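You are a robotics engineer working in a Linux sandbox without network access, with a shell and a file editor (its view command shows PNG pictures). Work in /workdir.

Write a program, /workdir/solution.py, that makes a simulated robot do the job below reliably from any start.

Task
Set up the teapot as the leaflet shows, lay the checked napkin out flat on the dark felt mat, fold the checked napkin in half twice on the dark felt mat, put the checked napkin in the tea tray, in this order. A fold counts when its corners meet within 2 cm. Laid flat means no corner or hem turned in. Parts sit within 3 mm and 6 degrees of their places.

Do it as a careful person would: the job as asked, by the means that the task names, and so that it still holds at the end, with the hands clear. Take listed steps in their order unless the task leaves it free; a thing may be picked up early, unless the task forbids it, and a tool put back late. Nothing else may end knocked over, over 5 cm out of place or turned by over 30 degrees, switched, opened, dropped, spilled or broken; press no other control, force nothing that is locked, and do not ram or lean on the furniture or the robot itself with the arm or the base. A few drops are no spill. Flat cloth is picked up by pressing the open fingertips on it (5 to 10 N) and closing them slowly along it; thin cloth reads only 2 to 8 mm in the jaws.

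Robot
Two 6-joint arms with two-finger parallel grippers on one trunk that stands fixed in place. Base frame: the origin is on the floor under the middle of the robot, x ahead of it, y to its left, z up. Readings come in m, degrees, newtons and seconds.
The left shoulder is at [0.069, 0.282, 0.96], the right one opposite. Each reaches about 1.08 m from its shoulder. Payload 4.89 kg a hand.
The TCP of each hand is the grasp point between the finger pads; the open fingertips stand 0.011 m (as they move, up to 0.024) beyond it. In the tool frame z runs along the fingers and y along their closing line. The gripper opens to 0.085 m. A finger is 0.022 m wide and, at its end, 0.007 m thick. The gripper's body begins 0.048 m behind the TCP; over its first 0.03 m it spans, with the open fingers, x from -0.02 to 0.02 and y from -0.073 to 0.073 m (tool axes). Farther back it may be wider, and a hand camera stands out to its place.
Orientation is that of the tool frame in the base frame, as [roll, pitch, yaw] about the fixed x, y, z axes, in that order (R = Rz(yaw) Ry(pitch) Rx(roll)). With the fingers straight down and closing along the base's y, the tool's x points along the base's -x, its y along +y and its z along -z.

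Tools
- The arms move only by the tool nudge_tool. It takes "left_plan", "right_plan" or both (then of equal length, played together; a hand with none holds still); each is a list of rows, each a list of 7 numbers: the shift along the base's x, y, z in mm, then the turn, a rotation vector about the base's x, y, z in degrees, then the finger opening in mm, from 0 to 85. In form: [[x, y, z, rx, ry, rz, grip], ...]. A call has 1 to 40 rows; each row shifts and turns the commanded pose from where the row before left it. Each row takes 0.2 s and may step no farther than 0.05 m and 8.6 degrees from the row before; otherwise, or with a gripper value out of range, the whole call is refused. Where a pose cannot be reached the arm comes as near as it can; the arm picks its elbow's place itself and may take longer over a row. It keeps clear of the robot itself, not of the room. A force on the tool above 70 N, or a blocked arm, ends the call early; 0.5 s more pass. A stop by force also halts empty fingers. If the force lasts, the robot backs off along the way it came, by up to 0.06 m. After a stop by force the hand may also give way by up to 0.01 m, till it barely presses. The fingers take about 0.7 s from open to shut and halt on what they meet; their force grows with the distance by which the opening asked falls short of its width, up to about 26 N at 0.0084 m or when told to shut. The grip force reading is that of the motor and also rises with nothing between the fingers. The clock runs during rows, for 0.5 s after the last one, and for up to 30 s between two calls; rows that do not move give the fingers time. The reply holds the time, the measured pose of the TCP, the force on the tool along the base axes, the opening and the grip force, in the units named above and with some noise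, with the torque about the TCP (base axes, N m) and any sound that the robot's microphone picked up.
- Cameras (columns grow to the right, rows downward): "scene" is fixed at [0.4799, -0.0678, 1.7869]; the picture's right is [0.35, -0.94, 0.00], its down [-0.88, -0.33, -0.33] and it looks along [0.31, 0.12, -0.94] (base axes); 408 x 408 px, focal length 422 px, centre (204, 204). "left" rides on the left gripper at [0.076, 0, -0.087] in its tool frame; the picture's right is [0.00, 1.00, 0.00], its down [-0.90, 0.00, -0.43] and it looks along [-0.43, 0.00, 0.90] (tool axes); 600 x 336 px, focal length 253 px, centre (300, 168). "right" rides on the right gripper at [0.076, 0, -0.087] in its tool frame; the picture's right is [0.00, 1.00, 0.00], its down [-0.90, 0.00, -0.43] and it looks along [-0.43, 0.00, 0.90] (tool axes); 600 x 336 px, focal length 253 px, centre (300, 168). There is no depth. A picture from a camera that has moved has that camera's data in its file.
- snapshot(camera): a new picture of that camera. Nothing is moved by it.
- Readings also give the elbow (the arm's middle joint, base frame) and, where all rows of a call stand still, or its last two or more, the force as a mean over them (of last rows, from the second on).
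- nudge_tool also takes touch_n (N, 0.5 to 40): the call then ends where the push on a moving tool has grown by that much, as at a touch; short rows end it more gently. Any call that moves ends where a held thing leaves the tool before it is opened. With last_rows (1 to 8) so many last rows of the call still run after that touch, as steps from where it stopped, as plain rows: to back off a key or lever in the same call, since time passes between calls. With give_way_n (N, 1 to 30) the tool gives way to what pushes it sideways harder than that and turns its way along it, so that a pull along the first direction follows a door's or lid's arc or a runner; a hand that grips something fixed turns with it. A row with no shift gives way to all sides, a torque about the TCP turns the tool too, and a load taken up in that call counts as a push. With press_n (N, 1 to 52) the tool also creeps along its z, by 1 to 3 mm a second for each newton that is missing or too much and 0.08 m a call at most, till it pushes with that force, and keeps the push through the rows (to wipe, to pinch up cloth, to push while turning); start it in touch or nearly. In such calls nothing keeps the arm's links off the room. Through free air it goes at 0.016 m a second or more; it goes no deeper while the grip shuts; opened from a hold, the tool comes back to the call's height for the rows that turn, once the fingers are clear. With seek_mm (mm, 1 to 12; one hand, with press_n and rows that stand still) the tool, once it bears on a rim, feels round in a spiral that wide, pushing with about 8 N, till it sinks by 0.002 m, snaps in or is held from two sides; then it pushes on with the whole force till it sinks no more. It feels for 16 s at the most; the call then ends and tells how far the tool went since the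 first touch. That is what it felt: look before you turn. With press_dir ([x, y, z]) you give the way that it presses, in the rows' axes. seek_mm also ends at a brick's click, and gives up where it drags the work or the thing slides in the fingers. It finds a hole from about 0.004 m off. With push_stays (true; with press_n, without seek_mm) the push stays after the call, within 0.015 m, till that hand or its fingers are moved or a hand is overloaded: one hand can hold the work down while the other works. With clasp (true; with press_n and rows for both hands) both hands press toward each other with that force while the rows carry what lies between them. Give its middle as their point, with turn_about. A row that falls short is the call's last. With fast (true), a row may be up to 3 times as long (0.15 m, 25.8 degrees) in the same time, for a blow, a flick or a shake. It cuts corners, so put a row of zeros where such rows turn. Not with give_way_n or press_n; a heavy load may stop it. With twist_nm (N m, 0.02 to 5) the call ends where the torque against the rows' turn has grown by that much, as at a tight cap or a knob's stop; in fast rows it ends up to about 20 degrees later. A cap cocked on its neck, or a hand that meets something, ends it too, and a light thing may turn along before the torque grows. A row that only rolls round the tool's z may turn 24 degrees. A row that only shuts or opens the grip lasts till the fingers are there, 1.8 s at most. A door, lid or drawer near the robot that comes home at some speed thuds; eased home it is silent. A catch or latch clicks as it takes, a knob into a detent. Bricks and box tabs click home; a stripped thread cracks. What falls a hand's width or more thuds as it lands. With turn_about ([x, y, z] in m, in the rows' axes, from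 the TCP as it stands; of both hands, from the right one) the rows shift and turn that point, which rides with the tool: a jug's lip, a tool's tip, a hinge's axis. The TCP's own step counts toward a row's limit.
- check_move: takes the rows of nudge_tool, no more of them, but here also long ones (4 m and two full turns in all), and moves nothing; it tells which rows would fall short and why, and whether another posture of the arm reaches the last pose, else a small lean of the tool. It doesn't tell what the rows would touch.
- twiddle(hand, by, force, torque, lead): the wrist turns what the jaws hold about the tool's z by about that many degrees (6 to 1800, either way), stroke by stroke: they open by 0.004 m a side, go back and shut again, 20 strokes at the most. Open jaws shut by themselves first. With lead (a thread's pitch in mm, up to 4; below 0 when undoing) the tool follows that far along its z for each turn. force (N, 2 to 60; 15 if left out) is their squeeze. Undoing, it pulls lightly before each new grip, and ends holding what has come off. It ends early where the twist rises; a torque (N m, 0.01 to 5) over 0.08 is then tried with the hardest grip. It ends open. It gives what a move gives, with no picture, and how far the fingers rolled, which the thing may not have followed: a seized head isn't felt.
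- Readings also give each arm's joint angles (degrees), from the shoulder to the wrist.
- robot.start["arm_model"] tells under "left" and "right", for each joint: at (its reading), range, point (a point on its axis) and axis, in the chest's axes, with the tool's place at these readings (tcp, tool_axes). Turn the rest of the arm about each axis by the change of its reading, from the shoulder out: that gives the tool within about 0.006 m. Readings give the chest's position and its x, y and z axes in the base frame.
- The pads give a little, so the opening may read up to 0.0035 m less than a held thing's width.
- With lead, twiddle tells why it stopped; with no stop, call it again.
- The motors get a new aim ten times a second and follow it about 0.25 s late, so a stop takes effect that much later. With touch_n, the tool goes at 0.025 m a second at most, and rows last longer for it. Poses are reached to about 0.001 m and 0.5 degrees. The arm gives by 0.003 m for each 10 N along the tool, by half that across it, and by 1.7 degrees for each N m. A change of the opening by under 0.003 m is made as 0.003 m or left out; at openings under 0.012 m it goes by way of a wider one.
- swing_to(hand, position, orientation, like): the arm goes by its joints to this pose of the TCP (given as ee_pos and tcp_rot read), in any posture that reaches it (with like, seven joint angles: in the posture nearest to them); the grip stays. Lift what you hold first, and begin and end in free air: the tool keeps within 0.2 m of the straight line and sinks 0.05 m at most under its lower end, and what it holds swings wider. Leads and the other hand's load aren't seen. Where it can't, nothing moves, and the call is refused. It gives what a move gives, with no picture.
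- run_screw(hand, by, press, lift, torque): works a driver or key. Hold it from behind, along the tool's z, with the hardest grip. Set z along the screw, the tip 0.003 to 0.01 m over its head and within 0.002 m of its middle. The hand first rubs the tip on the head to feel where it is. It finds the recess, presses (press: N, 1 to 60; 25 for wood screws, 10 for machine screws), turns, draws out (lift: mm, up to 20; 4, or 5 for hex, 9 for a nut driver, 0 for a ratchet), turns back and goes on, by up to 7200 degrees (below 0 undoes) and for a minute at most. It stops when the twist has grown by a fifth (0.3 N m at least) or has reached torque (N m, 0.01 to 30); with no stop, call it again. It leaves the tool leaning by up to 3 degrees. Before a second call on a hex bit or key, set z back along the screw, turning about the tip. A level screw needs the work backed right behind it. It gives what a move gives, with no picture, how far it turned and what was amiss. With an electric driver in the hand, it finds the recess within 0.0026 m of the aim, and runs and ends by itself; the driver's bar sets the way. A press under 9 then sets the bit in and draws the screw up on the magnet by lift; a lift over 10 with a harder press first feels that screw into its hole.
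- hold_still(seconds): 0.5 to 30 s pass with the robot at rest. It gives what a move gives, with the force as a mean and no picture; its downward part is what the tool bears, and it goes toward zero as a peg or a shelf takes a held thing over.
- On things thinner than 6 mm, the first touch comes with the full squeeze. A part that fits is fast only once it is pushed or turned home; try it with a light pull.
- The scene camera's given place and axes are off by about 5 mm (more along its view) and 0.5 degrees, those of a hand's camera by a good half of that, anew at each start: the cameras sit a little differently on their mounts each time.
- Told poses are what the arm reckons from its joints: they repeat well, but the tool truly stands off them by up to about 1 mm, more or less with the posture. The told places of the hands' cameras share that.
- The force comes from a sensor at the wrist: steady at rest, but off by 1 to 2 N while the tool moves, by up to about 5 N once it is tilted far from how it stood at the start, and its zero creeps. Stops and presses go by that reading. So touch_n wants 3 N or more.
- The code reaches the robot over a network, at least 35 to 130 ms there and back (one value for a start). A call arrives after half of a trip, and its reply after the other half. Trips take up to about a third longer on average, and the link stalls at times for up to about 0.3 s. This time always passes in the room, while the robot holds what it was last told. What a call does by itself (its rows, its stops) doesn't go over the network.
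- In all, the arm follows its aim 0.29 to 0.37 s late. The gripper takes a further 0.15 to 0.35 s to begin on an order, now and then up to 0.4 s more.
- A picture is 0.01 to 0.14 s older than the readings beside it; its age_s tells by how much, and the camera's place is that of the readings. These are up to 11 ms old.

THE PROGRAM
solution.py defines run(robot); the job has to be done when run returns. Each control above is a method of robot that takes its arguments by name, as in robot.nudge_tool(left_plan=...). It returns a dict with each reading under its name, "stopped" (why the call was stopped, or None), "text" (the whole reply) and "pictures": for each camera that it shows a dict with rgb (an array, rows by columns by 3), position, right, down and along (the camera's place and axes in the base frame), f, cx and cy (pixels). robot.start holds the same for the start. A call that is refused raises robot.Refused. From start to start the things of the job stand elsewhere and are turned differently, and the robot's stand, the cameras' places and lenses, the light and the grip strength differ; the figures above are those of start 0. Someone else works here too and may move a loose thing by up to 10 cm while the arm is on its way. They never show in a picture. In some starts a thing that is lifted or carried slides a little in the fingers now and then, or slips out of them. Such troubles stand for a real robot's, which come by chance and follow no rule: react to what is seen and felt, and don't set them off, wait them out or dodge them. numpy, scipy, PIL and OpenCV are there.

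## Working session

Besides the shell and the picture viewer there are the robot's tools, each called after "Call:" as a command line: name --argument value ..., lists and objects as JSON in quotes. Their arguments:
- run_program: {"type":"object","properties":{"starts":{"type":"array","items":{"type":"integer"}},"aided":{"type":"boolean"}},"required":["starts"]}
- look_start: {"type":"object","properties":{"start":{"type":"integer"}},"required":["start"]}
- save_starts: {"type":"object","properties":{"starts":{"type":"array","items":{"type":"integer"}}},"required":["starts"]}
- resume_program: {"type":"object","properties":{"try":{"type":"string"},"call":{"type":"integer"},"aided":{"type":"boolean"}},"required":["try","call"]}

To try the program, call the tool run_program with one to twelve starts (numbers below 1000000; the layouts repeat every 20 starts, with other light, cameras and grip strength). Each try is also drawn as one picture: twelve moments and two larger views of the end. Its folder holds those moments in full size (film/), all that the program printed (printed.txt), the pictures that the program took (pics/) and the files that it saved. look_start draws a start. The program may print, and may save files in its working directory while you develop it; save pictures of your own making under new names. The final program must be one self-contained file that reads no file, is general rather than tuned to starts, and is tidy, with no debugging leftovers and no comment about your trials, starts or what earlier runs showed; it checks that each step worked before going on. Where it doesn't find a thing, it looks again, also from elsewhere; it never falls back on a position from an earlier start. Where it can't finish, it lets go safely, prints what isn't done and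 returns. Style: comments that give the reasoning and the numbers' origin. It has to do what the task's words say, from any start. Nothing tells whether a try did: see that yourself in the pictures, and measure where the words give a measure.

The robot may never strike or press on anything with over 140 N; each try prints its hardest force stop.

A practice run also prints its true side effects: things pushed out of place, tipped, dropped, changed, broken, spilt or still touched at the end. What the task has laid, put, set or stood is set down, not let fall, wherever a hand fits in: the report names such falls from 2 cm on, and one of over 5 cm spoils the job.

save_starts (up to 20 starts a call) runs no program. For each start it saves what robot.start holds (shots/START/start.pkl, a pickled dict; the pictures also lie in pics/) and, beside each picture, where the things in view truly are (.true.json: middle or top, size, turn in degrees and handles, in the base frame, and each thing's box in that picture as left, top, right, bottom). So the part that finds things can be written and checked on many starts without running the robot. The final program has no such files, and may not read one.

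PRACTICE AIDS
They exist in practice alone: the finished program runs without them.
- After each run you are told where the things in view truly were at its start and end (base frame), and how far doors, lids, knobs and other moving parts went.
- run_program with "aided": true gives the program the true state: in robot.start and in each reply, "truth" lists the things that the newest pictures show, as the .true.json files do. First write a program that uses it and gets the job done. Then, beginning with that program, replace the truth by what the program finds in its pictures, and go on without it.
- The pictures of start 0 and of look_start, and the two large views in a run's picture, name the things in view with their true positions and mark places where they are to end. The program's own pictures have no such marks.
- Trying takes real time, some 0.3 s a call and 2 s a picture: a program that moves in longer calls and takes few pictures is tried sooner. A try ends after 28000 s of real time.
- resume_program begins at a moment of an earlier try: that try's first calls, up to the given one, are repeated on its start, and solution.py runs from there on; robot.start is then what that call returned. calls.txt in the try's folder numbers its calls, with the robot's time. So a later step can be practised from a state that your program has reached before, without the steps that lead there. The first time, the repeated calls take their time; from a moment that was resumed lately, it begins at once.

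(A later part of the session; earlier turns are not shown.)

```bash
cd /workdir/dev; sed -n 1,420p p6_napkin.py
```

```text
# ---------------------------------------------------------------- handling the napkin

class Setback(Exception):
    """The napkin got away or does not lie as it should; it is put down and looked at anew."""


def tips(hand):
    return hand.pose.out((0, 0, tip_reach(hand.opening)))


def tilted(pose, degrees, yaw):
    """A shut tool's pose swung about its fingertips, so that they point `degrees` more toward `yaw`."""
    tip = pose.out((0, 0, tip_reach(0)))
    R = turned(-degrees * toward(yaw + 90)) @ pose.R
    return Pose(tip - tip_reach(0) * R[:, 2], R)


def reachable(hand, poses):
    """The first of the poses that the hand reaches with 15 mm to spare, else the nearest."""
    return max(poses, key=lambda pose: min(hand.slack(pose), 15 * MM))


class Napkin:
    """Flattens, folds and stows the napkin.

    A grip on cloth bears under 3 N, so nothing is pulled taut by force: the hands keep to
    distances that the cloth is known to span.
    """

    def __init__(self, table):
        self.table, self.rig = table, table.rig
        self.left, self.right = self.hands = table.rig.hands
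        self.mat = table.place[MAT]
        # Which way the open side of the first fold faces, so that both hands reach for both folds.
        self.slant = 49 - 68 * self.mat.p[1]

    # -- looking

    def sheet(self, view, middle, radius, hand=None):
        low = np.maximum(middle[:2] - radius, (self.table.front, -np.inf))
        high = np.minimum(middle[:2] + radius, (self.mat.p[0] + (MAT_HALF + 70) * MM, np.inf))
        return Sheet(view, low, high, self.table.ground(middle, hand) + 2 * MM)

    def find(self):
        """Where the napkin lies, from the scene camera or else from the hands' cameras."""
        self.table.park()
        sheet = self.sheet(self.table.scene(), self.mat.p, 0.75)
        for aside in (0, 0.35, -0.3):
            if not sheet.found:
                sheet = self.look(self.mat.p + (0, aside, 0))
        if not sheet.found:
            raise Stuck("the napkin is not to be seen")
        return sheet.middle

    def look(self, middle, height=0.44, hand=None):
        """The napkin from above; the fingers leave 0.8 times the camera's height free."""
        def pose(lean):
            eye = at(middle, self.mat.p[2] + height) - height * np.tan(np.radians(16 + lean)) * toward(0)
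            return tool(eye - tool((0, 0, 0), 0, lean).out(CAMERA.p), 0, lean)

        if hand is None:
            hand = max(self.hands, key=lambda hand: hand.slack(pose(0)))
            self.table.park(*(other for other in self.hands if other is not hand))
        hand.grip = OPEN
        self.table.travel(hand, reachable(hand, map(pose, (-8, 0, 10, 20))))
        hand.set_grip(OPEN)
        sheet = self.sheet(hand.view(), middle, 0.35, hand)
        seen("look", sheet)
        return sheet

    def survey(self):
        sheet = self.look(self.find())
        if not sheet.found:
            raise Setback("the napkin is not where it was")
        return sheet

    # -- gripping

    def holds(self, hand):
        """Empty jaws read 0, a pinched single layer about 2 mm."""
        return hand.grip == 0 and hand.opening > 1.0

    def on_cloth(self, hand, point, span, yaw, lean):
        """The pose with the fingertips round `point` and their lowest edge on what the cloth lies on."""
        return tips_at(at(point, self.table.ground(point, hand) + 11 * MM * abs(np.sin(np.radians(lean)))), span, yaw, lean)

    def lower(self, poses):
        """Brings the fingertips to 4 mm over their places, from where press_n takes over."""
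        self.rig.go({hand: [pose.raised(max(hand.pose.p[2] - pose.p[2], 0.05)), pose.raised(0.04)]
                     for hand, pose in poses.items()})
        self.rig.go({hand: [pose.raised(4 * MM)] for hand, pose in poses.items()}, speed=0.08, rest=1)

    def pinch_pose(self, hand, point, yaw, span):
        """The most upright pose with the open fingertips round `point` that the hand reaches, or None."""
        azimuth = heading(point - hand.base) + 10 * hand.side
        yaw = azimuth + np.clip(wrap(yaw - azimuth), -150, 150)  # the wrist's stop
        away = 1 if abs(yaw - azimuth) < 90 else -1
        for lean in range(0, 31, 5):
            pose = self.on_cloth(hand, point, span, yaw, away * lean)
            if hand.reaches(pose, pose.raised(0.08)) and \
                    self.table.clearance(pose.out(gripper_points(span)), self.table.posts()) > 3 * MM:
                return pose
        return None

    def pinch(self, poses, span, press=7.0, still=None):
        """Presses the open fingertips on the cloth and closes them along it.

        `still` gives for a hand the direction of the finger that is to stay where it is. The
        last 17 mm are closed lifted: fingers that rub on the felt never reach their full squeeze.
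        """
        self.rig.set_grips({hand: span for hand in poses})
        self.lower(poses)
        snap("touch", *(hand.name for hand in poses))
        widths = np.linspace(span, 17, int((span - 17) / 4) + 1)
        plans = {}
        for hand, pose in poses.items():
            drift = unit(at(pose.R[:, 1], 0)) * np.sign(pose.R[:, 1] @ still[hand]) * np.linalg.norm(still[hand]) if still else np.zeros(3)
            plans[hand] = [[0] * 6 + [span]] * 5 + [[*drift * (widths[0] - widths[1]) / 2, 0, 0, 0, width]
                                                    for width in widths[1:]] + [[0] * 6 + [17]] * 3
            hand.grip = 0
        self.rig.nudge(plans, press_n=press, press_dir=[0, 0, -1])
        self.rig.nudge({hand: [[0, 0, 4, 0, 0, 0, 17], [0] * 6 + [17]] for hand in poses})
        self.shut(*poses)
        return all(self.holds(hand) for hand in poses)

    def unpinch(self, hands, span):
        """A pinch played backward: it spreads the ridge out again."""
        self.rig.nudge({hand: [[0] * 7] * 5 + [[0] * 6 + [width] for width in (*range(13, span, 4), span, span)]
                        for hand in hands}, press_n=4, press_dir=[0, 0, -1])
        for hand in hands:
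            hand.grip = span
        self.rig.go({hand: [backed(hand.pose, 0.06)] for hand in hands}, speed=0.1)

    def shut(self, *hands):
        for _ in range(2):  # a call ends early when one of two hands comes up empty
            if not self.rig.nudge({hand: [[0] * 7] for hand in hands}):
                break
        note("shut", [(hand.name, round(hand.opening, 1), self.rig.reading[hand.name + "_gripper_force"]) for hand in hands])

    def take_corner(self, hand, corner, slack=None):
        """Pinches a corner into a ridge along its diagonal, after a look from close by.

        `slack` points along a hem that the other hand holds: the finger on that side stays put.
        """
        for span, inset, press in ((42, 34, 7), (50, 44, 9), (42, 30, 10)):
            pose = self.pinch_pose(hand, corner.p + inset * MM * corner.inward, heading(corner.inward), span)
            if pose is None:
                break
            hand.set_grip(OPEN)
            self.table.travel(hand, pose.raised(0.08))
            sheet = self.sheet(hand.view(), corner.p, 0.12, hand)
            seen("close", sheet)
            near = [other for other in sheet.corners() if apart(other.p, corner.p) < 0.03] if sheet.found else []
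            if near:
                corner = max(near, key=lambda other: other.score - apart(other.p, corner.p) / 0.03)
            elif sheet.values(sheet.mask, (corner.p + inset * MM * corner.inward)[None])[0] < 0.5:
                break
            pose = self.pinch_pose(hand, corner.p + inset * MM * corner.inward, heading(corner.inward), span) or pose
            if self.pinch({hand: pose}, span, press, None if slack is None else {hand: unit(slack)}):
                return corner
            self.let_go(hand)
        raise Setback("a corner could not be pinched up")

    def carry(self, paths, speed=0.12, **how):
        """Moves the hands that hold the napkin, and makes sure that they still do."""
        for hand, path in paths.items():
            if not hand.reaches(*path, spare=0):
                note("REACH", hand.name, [round(hand.slack(p), 3) for p in path])
        stopped = self.rig.go(paths, speed=speed, rest=1, **how)
        if stopped or not all(self.holds(hand) for hand in paths):
            note("lost", stopped, [hand.opening for hand in self.hands])
            raise Setback("the napkin slipped")

    def let_go(self, *hands, opening=40):
        self.rig.nudge({hand: [[0] * 6 + [width] for width in (*range(14, opening, 7), opening, opening)] for hand in hands})
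        for hand in hands:
            hand.grip = opening
        self.rig.go({hand: [backed(hand.pose, 0.06)] for hand in hands}, speed=0.08)

    def put_down(self):
        """Sets down whatever the hands still hold, over the mat's left half, and lets go."""
        holding = [hand for hand in self.hands if self.holds(hand)]
        idle = [hand for hand in self.hands if hand not in holding]
        if idle:
            self.let_go(*idle)
            self.table.park(*idle)
        for hand in holding if len(holding) == 1 and tips(holding[0])[2] > self.mat.p[2] + 0.03 else ():
            low = tips_at(at(self.mat.p + (-0.08, 0.06, 0), self.table.level[hand] + 0.02), 0, yaw_and_swing(hand.pose)[0])
            hand.go(low.moved(0.04 * toward(0)).raised(max(hand.pose.p[2] - low.p[2], 0.2)), low, speed=0.12)
        if len(holding) == 2:
            self.rig.go({hand: [hand.pose.raised(min(0, self.mat.p[2] + 0.02 - tips(hand)[2]))] for hand in holding}, speed=0.08)
        if holding:
            self.let_go(*holding)

    # -- laying it flat

    def drag(self, poses, shifts, press):
        """Presses the fingertips on the cloth and draws them along, all hands in step. The pads
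        grip the cloth better than what lies under it does, so it goes along until it is taut."""
        self.lower(poses)
        count = int(max(np.linalg.norm(shift) for shift in shifts.values()) / (8 * MM)) + 4
        rest = {hand: [[0] * 6 + [hand.grip]] for hand in poses}
        self.rig.nudge({hand: rest[hand] * 5 + [[*at(shift, 0) / MM / count, 0, 0, 0, hand.grip]] * count + rest[hand]
                        for hand, shift in shifts.items()}, press_n=press, press_dir=[0, 0, -1])
        snap("drag", *(hand.name for hand in poses))
        self.rig.go({hand: [hand.pose.raised(0.05)] for hand in poses}, speed=0.1)

    def stroke(self, lines):
        """Draws the shut fingertips along each hand's line."""
        poses = {}
        for hand, line in lines.items():
            for lean in range(0, 46, 5):
                poses[hand], end = (self.on_cloth(hand, point, 0, heading(line[1] - hand.base), lean) for point in line)
                if hand.reaches(poses[hand], end, poses[hand].raised(0.05), end.raised(0.05)):
                    break
            hand.grip = 0
        self.drag(poses, {hand: end - start for hand, (start, end) in lines.items()}, 4)

    def is_flat(self, sheet):
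        """A full square with four true corners, on the mat; a turned-in hem or corner leaves a gap."""
        corners = sheet.square()
        ring = (np.array([corners[k].p[:2] for k in (0, 1, 3, 2)]) / MM).astype(np.float32)
        gap = max(cv2.pointPolygonTest(ring, tuple(point), True) for point in sheet.outline[::3, :2] / MM) * MM
        shortest = np.linalg.norm(ring - np.roll(ring, 1, 0), axis=1).min() * MM
        inside = np.abs(self.mat.into(sheet.outline)[:, :2]).max() < MAT_HALF * MM
        note("flat?", sheet.share, shortest, gap, inside, [round(c.score, 2) for c in corners], sheet.cut.sum())
        return sheet.share > 0.972 and shortest > NAPKIN - 7 * MM and gap < 8 * MM and inside \
            and all(corner.true for corner in corners)

    def flatten(self):
        for attempt in range(3):
            sheet = self.survey()
            if sheet.share < 0.6 or attempt > 0:
                self.take_hem(sheet)
                self.lay()
                sheet = self.look(self.mat.p)
            for way in (-1, 1) * 3:
                if not sheet.found or sheet.share < 0.55:
                    break
                if self.is_flat(sheet):
                    return sheet
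                sheet = self.look(self.smooth(sheet, way))
        raise Stuck("the napkin does not lie flat")

    def smooth(self, sheet, way):
        """Draws the near (-1) or the far (1) corners out to where those of a flat napkin would be.
        What trails comes out smooth; a hem that is turned under unrolls by half of the way drawn."""
        corners = sheet.square()
        near, far = corners[:2], corners[2:]
        led = far if way > 0 else near
        across = sum(left.p - right.p for left, right in (near, far))
        along = sum(b.p - a.p for a, b in zip(near, far))
        yaw = np.clip((heading(along) + heading(across) - 90) / 2, -6, 6)
        extent = np.ptp(sheet.outline @ toward(yaw))
        lack = max(NAPKIN - min(extent, *(apart(a.p, b.p) for a, b in zip(near, far))), 0)
        hem = np.mean([corner.p for corner in led], axis=0)
        middle = hem + way * (2 * lack + 0.012 - NAPKIN / 2) * toward(yaw) - self.mat.p
        frame = upright(at(self.mat.p + np.clip(middle, (-0.034, -0.025, 0), (0.025, 0.025, 0)), sheet.z), yaw)
        lines = {}
        for hand, corner in zip(self.hands, led):
            start = corner.p + 0.024 * unit(corner.inward + unit(sheet.middle - corner.p))
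            goal = frame.out((way * (NAPKIN / 2 - 0.017), hand.side * (NAPKIN / 2 - 0.016), 0))
            lines[hand] = start, goal
        note("smooth", way, yaw, lack, frame.p, [b - a for a, b in lines.values()], [c.score for c in corners])
        self.stroke(lines)
        return frame.p

    def gets_at(self, hand, corner):
        return self.pinch_pose(hand, corner.p + 0.034 * corner.inward, heading(corner.inward), 42) is not None

    def farthest(self, hand, near, *held):
        """Looks round `near` for the corner that lies farthest from the held points."""
        sheet = self.look(near, 0.34, hand)
        if not sheet.found:
            raise Setback("the napkin is not where it was laid")
        return sheet.extreme(np.min([np.linalg.norm((sheet.outline - point)[:, :2], axis=1) for point in held], axis=0))

    def take_hem(self, sheet):
        """Gets two neighbouring corners of a crumpled napkin into the hands.

        Drawn out by one corner it makes a kite, whose tail is the opposite corner. Hung from
        both it makes a triangle, whose tip is a neighbour of each.
        """
        left, right = self.hands
        corners = [corner for corner in sheet.corners() if self.gets_at(left, corner)]
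        if not corners:
            self.fetch(sheet)
        self.table.park(right)
        # What sticks out farthest is more often a corner than a fold.
        self.take_corner(left, max(corners, key=lambda corner: corner.score + apart(corner.p, sheet.middle) / 0.3))
        self.draw_out()
        head = tips(left)
        tail = self.farthest(right, head - 0.29 * toward(90), head)
        self.carry({left: [left.pose.moved(-0.02 * toward(90))]})
        tail = self.take_corner(right, tail)
        self.hang(0, min(apart(tail.p, head) - 0.02, 0.3), [(-0.05, 0.22, 10), (0.1, 0.24, 25)],
                  [(0.08, 0.19, 25), (0.01, 0.13, 15), (-0.11, 0.04, 0), (-0.15, 0.012, 0)])
        ends = tips(left), tips(right)
        self.let_go(left)
        tip = self.farthest(left, np.mean(ends, axis=0) + 0.13 * toward(0), *ends)
        self.carry({right: [right.pose.moved(0.015 * unit(at(tip.p - ends[1], 0)))]})
        self.take_corner(left, tip, ends[1] - tip.p)

    def fetch(self, sheet):
        """Brings the napkin onto the mat from where the left hand cannot get at it."""
        inner = ndimage.distance_transform_edt(sheet.mask)
        point = sheet.points(np.argwhere(inner == inner.max()))[0]
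        for hand in self.right, self.left:
            pose = self.pinch_pose(hand, point, heading(point - hand.base), 55)
            if pose:
                self.table.park(*(other for other in self.hands if other is not hand))
                self.table.travel(hand, pose.raised(0.08))
                if self.pinch({hand: pose}, 55):
                    self.carry({hand: [hand.pose.moved((-0.05, 0, 0.25))]})
                raise Setback("the napkin lay out of reach")
        raise Stuck("no hand reaches the napkin")

    def draw_out(self):
        """Hangs the napkin from the left hand and lays it along the table's front, its head to the left."""
        hand = self.left

        def pose(y, height, tilt):
            point = (self.table.front + 0.13, hand.base[1] + y, self.table.level[hand] + height)
            return tips_at(point, 0, -90, tilt)

        start = hand.pose
        self.carry({hand: [start.raised(0.08), between(start, pose(-0.3, 0.4, 0), [0.6])[0].raised(0.15), pose(-0.52, 0.4, 20)]})
        self.carry({hand: [pose(-0.5, 0.36, 20), pose(-0.36, 0.27, 20), pose(-0.17, 0.05, 20), pose(-0.08, 0.015, 20)]})

    def hang(self, splay, spacing, *legs):
        """Lifts the napkin with both hands and takes it through the stops of `legs`: x from the
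        mat's middle, height, and how far the fingers tilt away from the robot at the least.

        splay: by how much the pinched ridges point toward the robot rather than at each other.
        """
        def pose(hand, x, height, least):
            point = at(self.mat.p + (x, hand.side * spacing / 2, 0), self.table.level[hand] + height)
            return reachable(hand, (tilted(tips_at(point, 0, -hand.side * (90 + splay)), tilt, 0) for tilt in range(least, 70, 5)))

        inward = unit(at(tips(self.right) - tips(self.left), 0)) * 0.008
        self.carry({hand: [hand.pose.moved(hand.side * inward + 0.06 * UP)] for hand in self.hands}, speed=0.08)
        for leg in legs:
            self.carry({hand: [pose(hand, *stop) for stop in leg] for hand in self.hands})
            snap("hang", "scene", "right")

    def lay(self):
        """With the fingers nearly level the pinched ridges point down, and the napkin hangs open."""
        self.hang(45, min(apart(tips(self.left), tips(self.right)) + 0.01, 0.21), [(-0.05, 0.2, 30), (-0.13, 0.31, 65)],
                  [(-0.15, 0.26, 65), (-0.06, 0.18, 60), (0.08, 0.04, 35), (0.12, 0.012, 25)])
        self.let_go(*self.hands, opening=22)

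    # -- folding

    def drape(self, middle, yaw):
        """Lifts the ridge that the hands hold, so that the two halves hang against each other, and
        lays them round `middle`, trailing toward `yaw`."""
        ends = [tips(hand) for hand in self.hands]
        bar = upright(np.mean(ends, axis=0), heading(ends[0] - ends[1]) - 90)
        holds = {hand: bar.inverse() @ hand.pose.raised(bar.p[2] - end[2]) for hand, end in zip(self.hands, ends)}

        def pose(hand, place, x, height, least):
            frame = upright(at(place.p, self.table.level[hand]), place.yaw)
            return reachable(hand, (frame @ Pose((x, 0, height), turned([0, -tilt, 0])) @ holds[hand]
                                    for tilt in range(least, 61, 5)))

        def through(place, *stops):
            self.carry({hand: [pose(hand, place, *stop) for stop in stops] for hand in self.hands}, speed=0.1)

        through(bar, (0, 0.06, 0))
        through(upright((bar.p + middle) / 2, (bar.yaw + yaw) / 2), (0.02, 0.16, 15))
        through(upright(middle, yaw), (0.125, 0.15, 40))
        snap("drape", "scene")
        through(upright(middle, yaw), (0.115, 0.12, 45), (0.005, 0.025, 50), (-0.05, 0.01, 50))
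        self.slip_out(*self.hands)

    def slip_out(self, *hands):
        """The lower fingers lie under the fold: they stay down while the jaws open, then slide out."""
        for hand in hands:
            hand.grip = 16
        self.rig.go({hand: [hand.pose.raised(6 * MM)] for hand in hands}, rest=4)
        self.rig.go({hand: [backed(hand.pose, 0.04)] for hand in hands}, speed=0.05)
        self.rig.go({hand: [hand.pose.raised(0.07)] for hand in hands})

    def folded(self, middle, length, width, height):
        """Looks at the folded napkin. Layers that are off by d widen its outline by d / 2 or more."""
        sheet = self.look(middle, height)
        if not sheet.found or sheet.cut.any():
            sheet = self.survey()
        frame, half = sheet.box()
        note("folded?", half * 2, sheet.share, frame.yaw, frame.p)
        if not np.all(np.abs(2 * half - (width, length) - 4 * MM) < 14 * MM) or sheet.share < 0.93 * length * width / NAPKIN ** 2:
            raise Setback("the corners do not meet")
        return sheet

    def fold_once(self, sheet):
        """Pinches the middles of the side hems. The fold is laid aslant, so that the hands can
        stand side by side along the next one."""
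        corners = np.array([corner.p for corner in sheet.square()])
        ends = (corners[:2] + corners[2:]) / 2
        poses = {hand: self.pinch_pose(hand, end + 0.018 * unit(other - end), heading(other - end), 45)
                 for hand, end, other in zip(self.hands, ends, ends[::-1])}
        for hand, pose in poses.items():
            self.table.travel(hand, pose.raised(0.1))
        if not self.pinch(poses, 45):
            raise Setback("a hem could not be pinched up")
        middle = self.mat.p + (-0.02, 0.02 - 0.05 * self.mat.p[1], 0)
        self.drape(middle, self.slant)
        return self.folded(middle, NAPKIN, NAPKIN / 2, 0.36)

    def on_edge(self, hand, point, yaw, span, lean, inset):
        """The pose that puts the fingertips' lowest edge `inset` inside the napkin's edge near
        `point`, after a look from close by."""
        edge = upright(point, yaw)
        pose = self.on_cloth(hand, edge.out((inset + 11 * MM * np.cos(np.radians(lean)), 0, 0)), span, yaw, lean)
        hand.set_grip(OPEN)
        self.table.travel(hand, reachable(hand, (tilted(backed(pose, 0.06), tilt, 0) for tilt in range(0, 21, 5))))
        close = self.sheet(hand.view(), point, 0.06, hand)
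        seen("close", close)
```

```bash
cd /workdir/dev; sed -n 420,520p p6_napkin.py; cat dbg.py e8.py cy.py; cat show.sh looks.sh log.sh last.sh
```

```text
        seen("close", close)
        x, y, _ = edge.into(close.outline).T if close.found else np.zeros((3, 0))
        under = (np.abs(x) < 0.018) & (np.abs(np.abs(y) - span * MM / 2) < 0.006)
        if not under.any():
            raise Setback("the napkin is not where it was")
        note("edge", hand.name, np.percentile(x[under], [0, 50, 100]) / MM)
        return pose.moved(np.median(x[under]) * edge.R[:, 0])

    def fold_twice(self, sheet):
        """Fingertips on top move only the top layer. So that is first drawn back a little; then
        the left fingertips bear on the lower layer's hem, and the top layer rides along."""
        frame, half = sheet.box()
        across = frame.R[:, 0] * np.sign(frame.R[:, 0] @ toward(self.slant))
        fold, hem = frame.p - half[0] * across, frame.p + half[0] * across
        for back, inset in (12, -1), (7, -2), (5, -3):
            pose = self.pinch_pose(self.right, fold + 0.035 * across, heading(across), 70)
            self.table.park(self.left)
            self.right.set_grip(70)
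            self.table.travel(self.right, pose.raised(0.05))
            self.drag({self.right: pose}, {self.right: -back * MM * across}, 3)
            poses = {self.right: self.on_edge(self.right, fold, heading(across), 48, 10, 1 * MM),
                     self.left: self.on_edge(self.left, hem, heading(-across), 48, 13, inset * MM)}
            # A ridge of one layer reads 2.0 mm, one of two layers 2.8 mm or more.
            if self.pinch(poses, 48, press=5) and self.left.opening > 2.5:
                snap("f2", "left", "right")
                # The nearer to the robot's middle line, the better both hands reach.
                middle = self.mat.p - (0, 0.045 + 0.3 * self.mat.p[1], 0)
                self.drape(middle, 0)
                return self.folded(middle, NAPKIN / 2, NAPKIN / 2, 0.3)
            snap("f2no", "left", "right")
            self.unpinch(self.hands, 48)
        raise Setback("the two layers could not be pinched up together")

    # -- into the tray

    def take_fold(self, sheet, depth):
        """Turns the fold's edge up between the jaws, which so hold all four layers as they lie.

        The near finger runs along the felt until it is `depth` mm past the edge. The far one stays
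        6 mm up: if it bore on the fold, that would lie flat and pass under the near one.
        """
        hand, span, tilt = self.right, 32, 11
        frame = upright(sheet.box()[0].p, wrap(sheet.box()[0].yaw, 90))
        x, y, _ = frame.into(sheet.outline).T
        edge = x[np.abs(y - 0.02) < 0.012].min()  # toward the loose corners, where the layers can shift
        inset = span / 2 - 6
        point = at(frame.out((edge + inset * MM, 0.02, 0)), self.table.level[hand] + 4.5 * MM)
        pose = tips_at(point, span, frame.yaw - 90, 0, tilt)
        self.table.park(self.left)
        hand.set_grip(span)
        self.table.travel(hand, pose.raised(0.05))
        hand.go(pose.raised(4 * MM), speed=0.08, rest=1)
        self.rig.nudge({hand: [[0] * 6 + [span]] * 6}, press_n=3, press_dir=[0, 0, -1])
        way = (depth - inset) * frame.R[:, 0]
        self.rig.nudge({hand: [[0, 0, 0.3, 0, 0, 0, span], [*0.6 * way, 0, 0, 0, 13], [0] * 6 + [13]]})
        snap("nip", "right")
        self.rig.nudge({hand: [[*0.4 * way + 0.3 * UP, 0, 0, 0, 0], [0] * 7]})
        hand.grip = 0
        self.shut(hand)
        snap("nip", "right")
        return self.holds(hand)

    def stow(self, sheet):
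        """Draws the napkin round and over the tray's rim by its fold. The loose corners trail all
        the way, so none gets turned under."""
        hand, tray = self.right, self.table.place[TRAY].p
        for depth in 15, 18, 22:
            if self.take_fold(sheet, depth):
                break
            hand.go(hand.pose.raised(0.06), speed=0.08)
            sheet = self.folded(sheet.middle, NAPKIN / 2, NAPKIN / 2, 0.3)
        else:
            raise Setback("the folded napkin could not be taken up")
        start = tips(hand)

        def stop(origin, x, y, height, yaw):
            return tips_at(at(origin + (x, y, 0), self.table.ground(tray, hand) + height), 0, yaw - 90, 0, 40)

        self.carry({hand: [stop(start, -0.012, 0, 0.007, 0)]}, speed=0.06)
        self.carry({hand: [stop(start, -0.035, -0.01, 0.014, 8), stop(start, -0.055, -0.06, 0.02, 35),
                           stop(tray, -0.105, 0.15, 0.04, 75)]}, speed=0.06)
        snap("stow", "right")
        self.carry({hand: [stop(tray, -0.09, 0.03, 0.035, 90), stop(tray, -0.085, -0.025, 0.025, 92),
                           stop(tray, -0.085, -0.052, 0.009, 92)]}, speed=0.06)
        self.slip_out(hand)
        self.folded(tray + (-0.07, 0, 0), NAPKIN / 2, NAPKIN / 2, 0.28)

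    def finish(self):
        for _ in range(8):
            try:
                return self.stow(self.fold_twice(self.fold_once(self.flatten())))
            except Setback as setback:
                print("starting on the napkin again:", setback)
                self.put_down()
        raise Stuck("the napkin is not folded and in the tray")


np.set_printoptions(suppress=True, precision=4, linewidth=200)
def truth_of(reply):
    out = {}
    for t in reply.get("truth") or []:
        out.setdefault(t["name"] + ("_top" if "top" in t else ""), t)
    return out
def shot(rig, cam, name):
    r = rig.robot.snapshot(camera=cam)
    cv2.imwrite(f"{name}.png", r["pictures"][cam]["rgb"][:, :, ::-1])
    import pickle
    r["last"] = {k: v for k, v in rig.reading.items() if k != "pictures"}
    pickle.dump(r, open(f"{name}.pkl", "wb"))
    return r
def state(hand, label=""):
    r = hand.rig.reading
    n = hand.name
    print(label, n, "p", hand.pose.p, "F", r[n + "_contact_force"], "T", r[n + "_ft_torque"], "w %.1f" % hand.opening, "gf", r[n + "_gripper_force"], r.get("stopped"), "t", r["time_s"])
def note(*words):
    def f(w):
        if isinstance(w, (float, np.floating)): return round(float(w), 3)
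        if isinstance(w, tuple): return " ".join(str(f(x)) for x in w)
        return w
    print(*[f(w) for w in words])
def save_state(table, name="state.pkl"):
    import pickle
    rig = table.rig
    pickle.dump(dict(start=rig.robot.start if not hasattr(rig, "start0") else rig.start0, cast=rig.cast,
                     hands={h.name: (h.mount.p, h.mount.R, h.cast, table.level[h], h.grip) for h in rig.hands},
                     place={t.name: (p.p, p.R) for t, p in table.place.items()}, shift=table.scene_shift, front=table.front), open(name, "wb"))
def load_state(robot, path):
    import pickle
    d = pickle.load(open(path, "rb"))
    class Stub: start = d["start"]
    rig = Rig(Stub); rig.robot = robot; rig.start0 = d["start"]; rig.cast = d["cast"]
    rig.reading = robot.hold_still(seconds=0.5)
    table = Table(rig)
    for h in rig.hands:
        p, R, h.cast, table.level[h], h.grip = d["hands"][h.name]; h.mount = Pose(p, R)
    things = {t.name: t for t in (MAT, TRAY, WARMER, *PARTS)}
    table.place.update({things[n]: Pose(*v) for n, v in d["place"].items()})
    table.scene_shift, table.front = d["shift"], d["front"]
    return table
def nap(rig, label, cam="scene"):
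    r = shot(rig, cam, label)
    t = truth_of(r).get("checked napkin")
    print(label, None if t is None else {k: v for k, v in t.items() if k not in ("name", "box", "corners")})
    return t
_seen = [0]
_RIG = []
_snap0 = Hand.picture
def _picture(self):
    r = self.rig.robot.snapshot(camera=self.name); _RIG[:] = [r, self.rig]
    return r["pictures"][self.name]
Hand.picture = _picture
def seen(label, sh):
    import pickle
    _seen[0] += 1; name = "%02d%s" % (_seen[0], label)
    r, rig = _RIG
    t = truth_of(r).get("checked napkin")
    v = sh.view; c = sh.middle if sh.found and label != "close" else at(sh.low + np.array(sh.mask.shape) * MM / 2, sh.z)
    half = 200 if label != "close" else 100; sc = 200 / half
    s = np.arange(-half, half, 1 / sc) * MM
    X, Y = np.meshgrid(-s, -s, indexing="ij")
    im = v.sample(v.rgb, v.pixel(np.dstack([c[0] + X, c[1] + Y, 0 * X + sh.z])))[:, :, ::-1].copy()
    def px(q): return (int((c[1] - q[1] + half * MM) / MM * sc), int((c[0] - q[0] + half * MM) / MM * sc))
    if sh.found:
        for p, cut in zip(sh.outline[::3], sh.cut[::3]): cv2.circle(im, px(p), 0, (0, 0, 255) if cut else (255, 255, 0), -1)
        for k in sh.corners():
            col = (0, 255, 0) if k.true else (0, 255, 255)
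            cv2.line(im, px(k.p), px(k.p - 0.015 * k.inward), col, 2 if k.true else 1)
            if k.score > 0.4: cv2.putText(im, "%d" % (k.score * 100), px(k.p - 0.02 * k.inward + (0, 0.015, 0)), 0, 0.45, col, 1)
    if t and "own_corners" in t:
        K = np.array(t["own_corners"])
        for k, p in enumerate(K):
            q = v.on_level(v.pixel(p), sh.z); cv2.circle(im, px(q), 7, (255, 0, 0), 1); cv2.putText(im, str(k), px(q + (-0.012, -0.008, 0)), 0, 0.4, (255, 0, 0), 1)
        D = np.linalg.norm(K[:, None] - K, axis=2) / MM
        print(name, "t", rig.reading["time_s"], "open", t["lies_open"], "top", t["top_z"], "K", (K * 1000).round().astype(int).tolist(), "near", np.sort(D, 1)[:, 1].max().round(), "all", D.max().round())
    cv2.imwrite(name + ".png", im)
    pickle.dump(dict(rgb=v.rgb, f=v.f, c=v.centre, cam=(v.camera.p, v.camera.R), grip=None if v.gripper is None else (v.gripper.p, v.gripper.R), opening=v.opening, cast=v.cast, low=sh.low, shape=sh.mask.shape, z=sh.z, t=t), open(name + ".pkl", "wb"))

def snap(label, *cams):
    rig = _RIG[1]
    for cam in cams or ("scene",):
        _seen[0] += 1; name = "%02d%s" % (_seen[0], label)
        r = rig.robot.snapshot(camera=cam)
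        im = r["pictures"][cam]["rgb"][:, :, ::-1]
        if cam == "scene": im = cv2.resize(im[90:330, 70:310], (400, 400), interpolation=cv2.INTER_CUBIC)
        else: im = im[::-1, ::-1][:, 100:500]
        cv2.imwrite(name + ".png", im)
        t = truth_of(r).get("checked napkin")
        if t and "own_corners" in t and cam == (cams or ("scene",))[0]:
            print(name, "t", rig.reading["time_s"], "open", t["lies_open"], "K", (np.array(t["own_corners"]) * 1000).round().astype(int).tolist(), "tips", [(tips(h) * 1000).round().astype(int).tolist() for h in rig.hands], "w", [round(h.opening, 1) for h in rig.hands])
class TimeUp(Exception): pass
_nudge = Rig.nudge
LIMIT = 1250
def _limited(self, plans, **o):
    if self.reading["time_s"] > LIMIT: raise TimeUp()
    return _nudge(self, plans, **o)
Rig.nudge = _limited
def run(robot):
    import traceback
    rig = Rig(robot); table = Table(rig)
    try:
        table.survey()
        TeaSet(table).set_up()
        save_state(table)
        print("TEA DONE", rig.reading["time_s"])
        Napkin(table).finish()
        print("ALL DONE", rig.reading["time_s"])
        table.park()
    except (Stuck, TimeUp) as e:
        print("STUCK", repr(e))
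    except Exception:
        print(traceback.format_exc())
def begin(robot, run):
    table = load_state(robot, "/workdir/runs/%s/state.pkl" % run); rig = table.rig
    for h in rig.hands: h.grip = min(85, round(h.opening)) if h.opening > 6 else 0
    _RIG[:] = [None, rig]
    return table, rig, rig.left, rig.right, Napkin(table)
def K(rig):
    return np.array(truth_of(rig.robot.snapshot(camera="scene"))["checked napkin"]["own_corners"])
#!/bin/bash
# show.sh run from to scale cols : montage of numbered pictures
cd /workdir/runs/$1
python /workdir/dev/mont.py /workdir/v/${6:-a}.png ${4:-0.7} ${5:-7} $(ls [0-9]*.png | awk -v a=$2 -v b=$3 '{n=$0+0; if (n>=a && n<=b) print n, $0}' | sort -n | cut -d' ' -f2)
#!/bin/bash
# looks.sh run pattern scale cols [out] [from] [to]
cd /workdir/runs/$1
python /workdir/dev/mont.py /workdir/v/${5:-a}.png ${3:-0.55} ${4:-9} $(ls [0-9]*.png | grep -E "$2" | awk -v a=${6:-0} -v b=${7:-999} '{n=$0+0; if (n>=a && n<=b) print n, $0}' | sort -n | cut -d' ' -f2)
#!/bin/bash
# log.sh run from to : compact log between numbered pictures
awk -v a=$2 -v b=$3 '/^[0-9]+[a-z]/{n=$1+0} n>=a && n<=b' /workdir/runs/$1/printed.txt | sed -E 's/np.float64\(([-0-9.]{1,5})[0-9]*\)/\1/g; s/array//g; s/, /,/g; s/ +/ /g' | grep -vE "${4:-^xxx}" | cut -c1-170
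#!/bin/bash
# last.sh scale cols : montage of the newest run
d=$(ls -d /workdir/runs/* | tail -1); cd $d; date; python /workdir/dev/mont.py /workdir/v/a.png ${1:-1} ${2:-5} $(ls [0-9][0-9]*.png | head -${3:-30})
```

```bash
cd /workdir/dev; cat p3_table.py
```

```text
# ---------------------------------------------------------------- what stands where

PARTS = (GLASS, TEALIGHT, CROSS, POT, INFUSER, LID)  # in the leaflet's order


def note(*words):
    print(*words)


class Table:
    """Knows where things stand, finds them again, and moves the hands safely among them."""

    def __init__(self, rig):
        self.rig = rig
        self.place = {}                      # thing -> its pose when last seen
        self.level = {}                      # hand -> height of the felt as that arm reckons it
        self.scene_shift = np.zeros(3)       # what the scene camera's findings are off by
        self.front = 0.0                     # x of the table's near edge

    # -- surveying

    def parked(self, hand):
        """Beside and in front of the table, out of the scene camera's sight lines."""
        return tool((hand.base[0] + 0.36, hand.base[1] + hand.side * 0.03, hand.base[2] + 0.05))

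    def park(self, *hands):
        for hand in hands or self.rig.hands:
            if np.linalg.norm(hand.pose.p - self.parked(hand).p) > 0.02:
                self.travel(hand, self.parked(hand))

    def scene(self):
        view = self.rig.scene()
        view.camera = view.camera.moved(self.scene_shift)
        return view

    def survey(self):
        """Calibrates the cameras and finds mat, tray, warmer and the loose parts."""
        rig = self.rig
        rig.go({hand: [self.parked(hand)] for hand in rig.hands})
        view = self.scene()
        found = MAT.candidates(view, (0.5, -0.6), (1.1, 0.6), TABLE + MAT_THICK * MM, 1)
        if not found or found[0][1] < 0.3:
            raise Stuck("the felt mat is not to be seen")
        rough = MAT.fit(view, found[0][0], (10, 10, 0, 0, 0, 5))[0]
        rig.cast = colour_cast(view, rough)
        for hand in rig.hands:
            self.place[MAT] = self.calibrate(hand, rough)
        self.scene_shift = at(self.place[MAT].p - rough.p, 0)
        self.front = self.place[MAT].p[0] - (MAT_HALF + 35) * MM
        view = self.scene()
        middle = self.place[MAT].p
        found = TRAY.candidates(view, middle - (0.3, 0.7, 0), middle + (0.3, 0.7, 0), TABLE, 1)
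        if not found or found[0][1] < 0.3:
            raise Stuck("the tea tray is not to be seen")
        self.place[TRAY] = TRAY.fit(view, found[0][0], (10, 10, 0, 0, 0, 5))[0]
        for thing in (WARMER, *PARTS):
            self.spot(thing, view)

    def calibrate(self, hand, mat):
        """Looks at the mat from two sides: the fingers tell the camera's mount, the mat's
        edges (a 36 cm square) its place and height, the felt the colour cast."""
        pictures = [self.rig.robot.start["pictures"][hand.name]]
        for yaw, back, lean in ((-20, 0.12, 0), (-50, 0.17, 15)):
            hand.go(tool(mat.p - back * toward(hand.side * yaw) + 0.24 * UP, hand.side * yaw, lean), rest=1)
            pictures.append(hand.picture())
        hand.go(self.parked(hand))
        mount, share = camera_on_tool(pictures)
        if share > 0.5:
            hand.mount = mount
        views = [hand.view(picture) for picture in pictures[1:]]
        # The scene camera may be 2 cm off, and the tray's edge runs that near the mat's.
        fits = [max((MAT.fit(view, mat.moved(shift), (15, 15, 5, 0, 0, 3), reaches=(12, 8, 4, 2, 1.5, 1.5))
                     for shift in shifts_within(18, 18, 0, step=18)), key=lambda fit: fit[1])[0] for view in views]
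        mat = upright(np.mean([fit.p for fit in fits], axis=0), fits[0].yaw)
        hand.cast = colour_cast(views[0], mat)
        self.level[hand] = mat.p[2]
        note("cal", hand.name, share, mount.p - CAMERA.p, [f.p for f in fits], hand.cast)
        return mat

    def ground(self, xy, hand=None):
        """Height of what lies under xy: felt, tray or bare table."""
        felt = self.level[hand or self.rig.right]
        if np.all(np.abs(self.place[TRAY].into(at(xy, 0))[:2]) < TRAY_INSIDE * MM):
            return felt + (TRAY_FLOOR - MAT_THICK) * MM
        if np.all(np.abs(self.place[MAT].into(at(xy, 0))[:2]) < MAT_HALF * MM):
            return felt
        return felt - MAT_THICK * MM

    def spot(self, thing, view):
        """Looks for a thing in a scene picture, first where it last was. Tells whether it was found."""
        middle, last = self.place[MAT].p, self.place.get(thing)
        # Wood is as warm as amber glass, and the leaflet's drawings are as blue as the warmer.
        least = 0.7 if thing is GLASS else 0.45
        if last:
            for pose, score in thing.candidates(view, last.p - 0.008, last.p + 0.008, middle[2], 1):
                if score > least and abs(wrap(pose.yaw - last.yaw, 90 if thing is CROSS else 180)) * thing.turns < 10:
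                    return True
        for pose, score in thing.candidates(view, middle - (0.25, 0.65, 0), middle + (0.25, 0.6, 0), middle[2], 8):
            if score > least and (thing is not WARMER or self.ground(pose.p) > self.ground(middle)):
                self.place[thing] = upright(at(pose.p, self.ground(pose.p)), pose.yaw)
                return True
        return False

    def others(self, thing):
        return [(other, pose) for other, pose in self.place.items() if other is not thing and other.solid.any()]

    def measure(self, thing, view, near, radius, z=None):
        """The thing's exact pose in a hand's picture, searched within `radius` of `near`, or None."""
        best, best_share = None, 0.55
        for rough, score in thing.candidates(view, near - radius, near + radius, near[2] if z is None else z, 3):
            if score < 0.2 or best_share > 0.75:
                break
            for flip in (0, 180) if thing is POT else (0,):  # from afar, spout and handle look alike
                pose, share = thing.fit(view, upright(rough.p, rough.yaw + flip), (5, 5, 2, 3, 3, 5 * thing.turns),
                                        self.others(thing), reaches=(6, 4, 2.5, 1.5, 1.5))
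                if share > best_share:
                    best, best_share = pose, share
        note("measure", thing.name, None if best is None else (best.p, best.yaw, best.tilt), best_share)
        return best

    def refit(self, thing, view, poses):
        """The exact pose of a thing that stands about as one of the poses does, or None."""
        pose, share = thing.seek(view, poses, (2, 2, 2, 3, 3, 3 * thing.turns), self.others(thing))
        note("refit", thing.name, (pose.p - poses[0].p) / MM, turn_of(pose.R @ poses[0].R.T), share)
        return pose if share > 0.45 else None

    def search(self, thing):
        """Looks the table over with the hands' cameras for a part that the scene camera does not show."""
        middle = self.place[MAT].p
        for hand, aside in ((self.rig.right, 0.0), (self.rig.right, -0.28), (self.rig.left, 0.12), (self.rig.left, 0.35)):
            for ahead in (-0.1, 0.08):
                spot = middle + (ahead, aside, 0)
                self.travel(hand, tool(spot + (-0.05, 0, 0.17), 0, 5))
                view = hand.view()
                pose = self.measure(thing, view, spot, 0.2, self.ground(spot, hand))
                if pose:
                    self.place[thing] = pose
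                    return
            self.park(hand)
        raise Stuck(f"the {thing.name} is not to be found")

    # -- keeping clear

    def posts(self, skip=()):
        return np.concatenate([thing.posts_at(pose) for thing, pose in self.place.items() if thing not in skip])

    def clearance(self, points, posts):
        """Least distance from the points to the posts, or to the leaflet that leans back
        from about 8 cm behind the mat."""
        middle = self.place[MAT].p
        leaflet = middle[0] + (MAT_HALF + 70) * MM + 0.4 * (points[:, 2] - middle[2]) - points[:, 0]
        low, high = points.min(0) - 0.1, points.max(0) + 0.1
        posts = posts[np.all((posts[:, :2] > low[:2]) & (posts[:, :2] < high[:2]), axis=1)]
        gaps = np.maximum(np.linalg.norm(points[:, None, :2] - posts[:, :2], axis=2) - posts[:, 2],
                          points[:, None, 2] - posts[:, 3])
        return min(gaps.min(initial=0.1), leaflet.min())

    def route(self, start, via, goal, points, posts, margin):
        """Poses from start by way of `via` to goal, each raised as far as the posts ask, and those raises."""
        run = np.cumsum([0, apart(start.p, via), apart(via, goal.p) + 1e-6])
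        shares = np.linspace(0, 1, int(max(run[2] / 0.015, swept_angle(start, goal) / 6, abs(start.p[2] - goal.p[2]) / 0.02)) + 2)
        poses = between(start, goal, shares)
        raises = []
        for pose, share in zip(poses, shares):
            pose.p[:2] = [np.interp(share * run[2], run, corners) for corners in zip(start.p[:2], via, goal.p[:2])]
            spots = pose.out(points)
            near = posts[np.linalg.norm(posts[:, :2] - pose.p[:2], axis=1) < 0.2 + posts[:, 2]]
            over = np.linalg.norm(spots[:, None, :2] - near[:, :2], axis=2) < near[:, 2] + margin
            raises.append((near[:, 3] + 0.6 * margin - spots[:, 2:])[over].max(initial=0))
        # The arm rounds corners, so it climbs two steps early and not much steeper than 45 degrees.
        steps = np.abs(np.subtract.outer(*[np.arange(len(poses))] * 2))
        raises = (np.array(raises) - 0.02 * np.maximum(steps - 1, 0)).max(1)
        return [pose.raised(height) for pose, height in zip(poses, raises)], raises

    def travel(self, hand, goal, load=None, skip=(), land=True):
        """Goes to `goal` over or round what stands about; without `land` it stays above what is there.

        A load (points in the tool frame) goes by the lowest way, so that it does not fall far
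        if it slips, and slowly over things: stretching out at 0.1 m/s, the arm sags by up to 1 cm.
        Returns why the move stopped early, or None.
        """
        start, posts, points = hand.pose, self.posts(skip), gripper_points(hand.opening)
        vias, margin, speed = [start.p[:2]], 25 * MM, 0.22
        if load is not None:
            points, margin, speed = np.concatenate([points, load]), 22 * MM, 0.08
            middle, way = (start.p + goal.p) / 2, goal.p - start.p
            vias += [(middle + along * way + aside * unit(np.cross(UP, way)))[:2]
                     for along in (-0.5, -0.25, 0, 0.25, 0.5) for aside in (-0.18, -0.12, -0.06, 0.06, 0.12, 0.18)]

        def cost(route):
            poses, raises = route
            lengths = np.linalg.norm(np.diff([pose.p for pose in poses], axis=0), axis=1)
            beyond = min(pose.p[0] for pose in poses) < min(start.p[0], goal.p[0], self.front + 0.04) - 0.01
            return lengths @ (1 + (raises[1:] / 0.025) ** 2) + 10 * beyond + 10 * (not hand.reaches(*poses, spare=0))

        poses, raises = min((self.route(start, via, goal, points, posts, margin) for via in vias), key=cost)
        legs = [[poses[0]]] * bool(raises[0] > 3 * MM) + [poses[1:]] + [[goal]] * bool(land and raises[-1] > 0)
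        for leg in legs:
            stopped = hand.go(*leg, speed=0.05 if load is not None and raises.any() else speed)
            if stopped:
                return stopped
        return None
```

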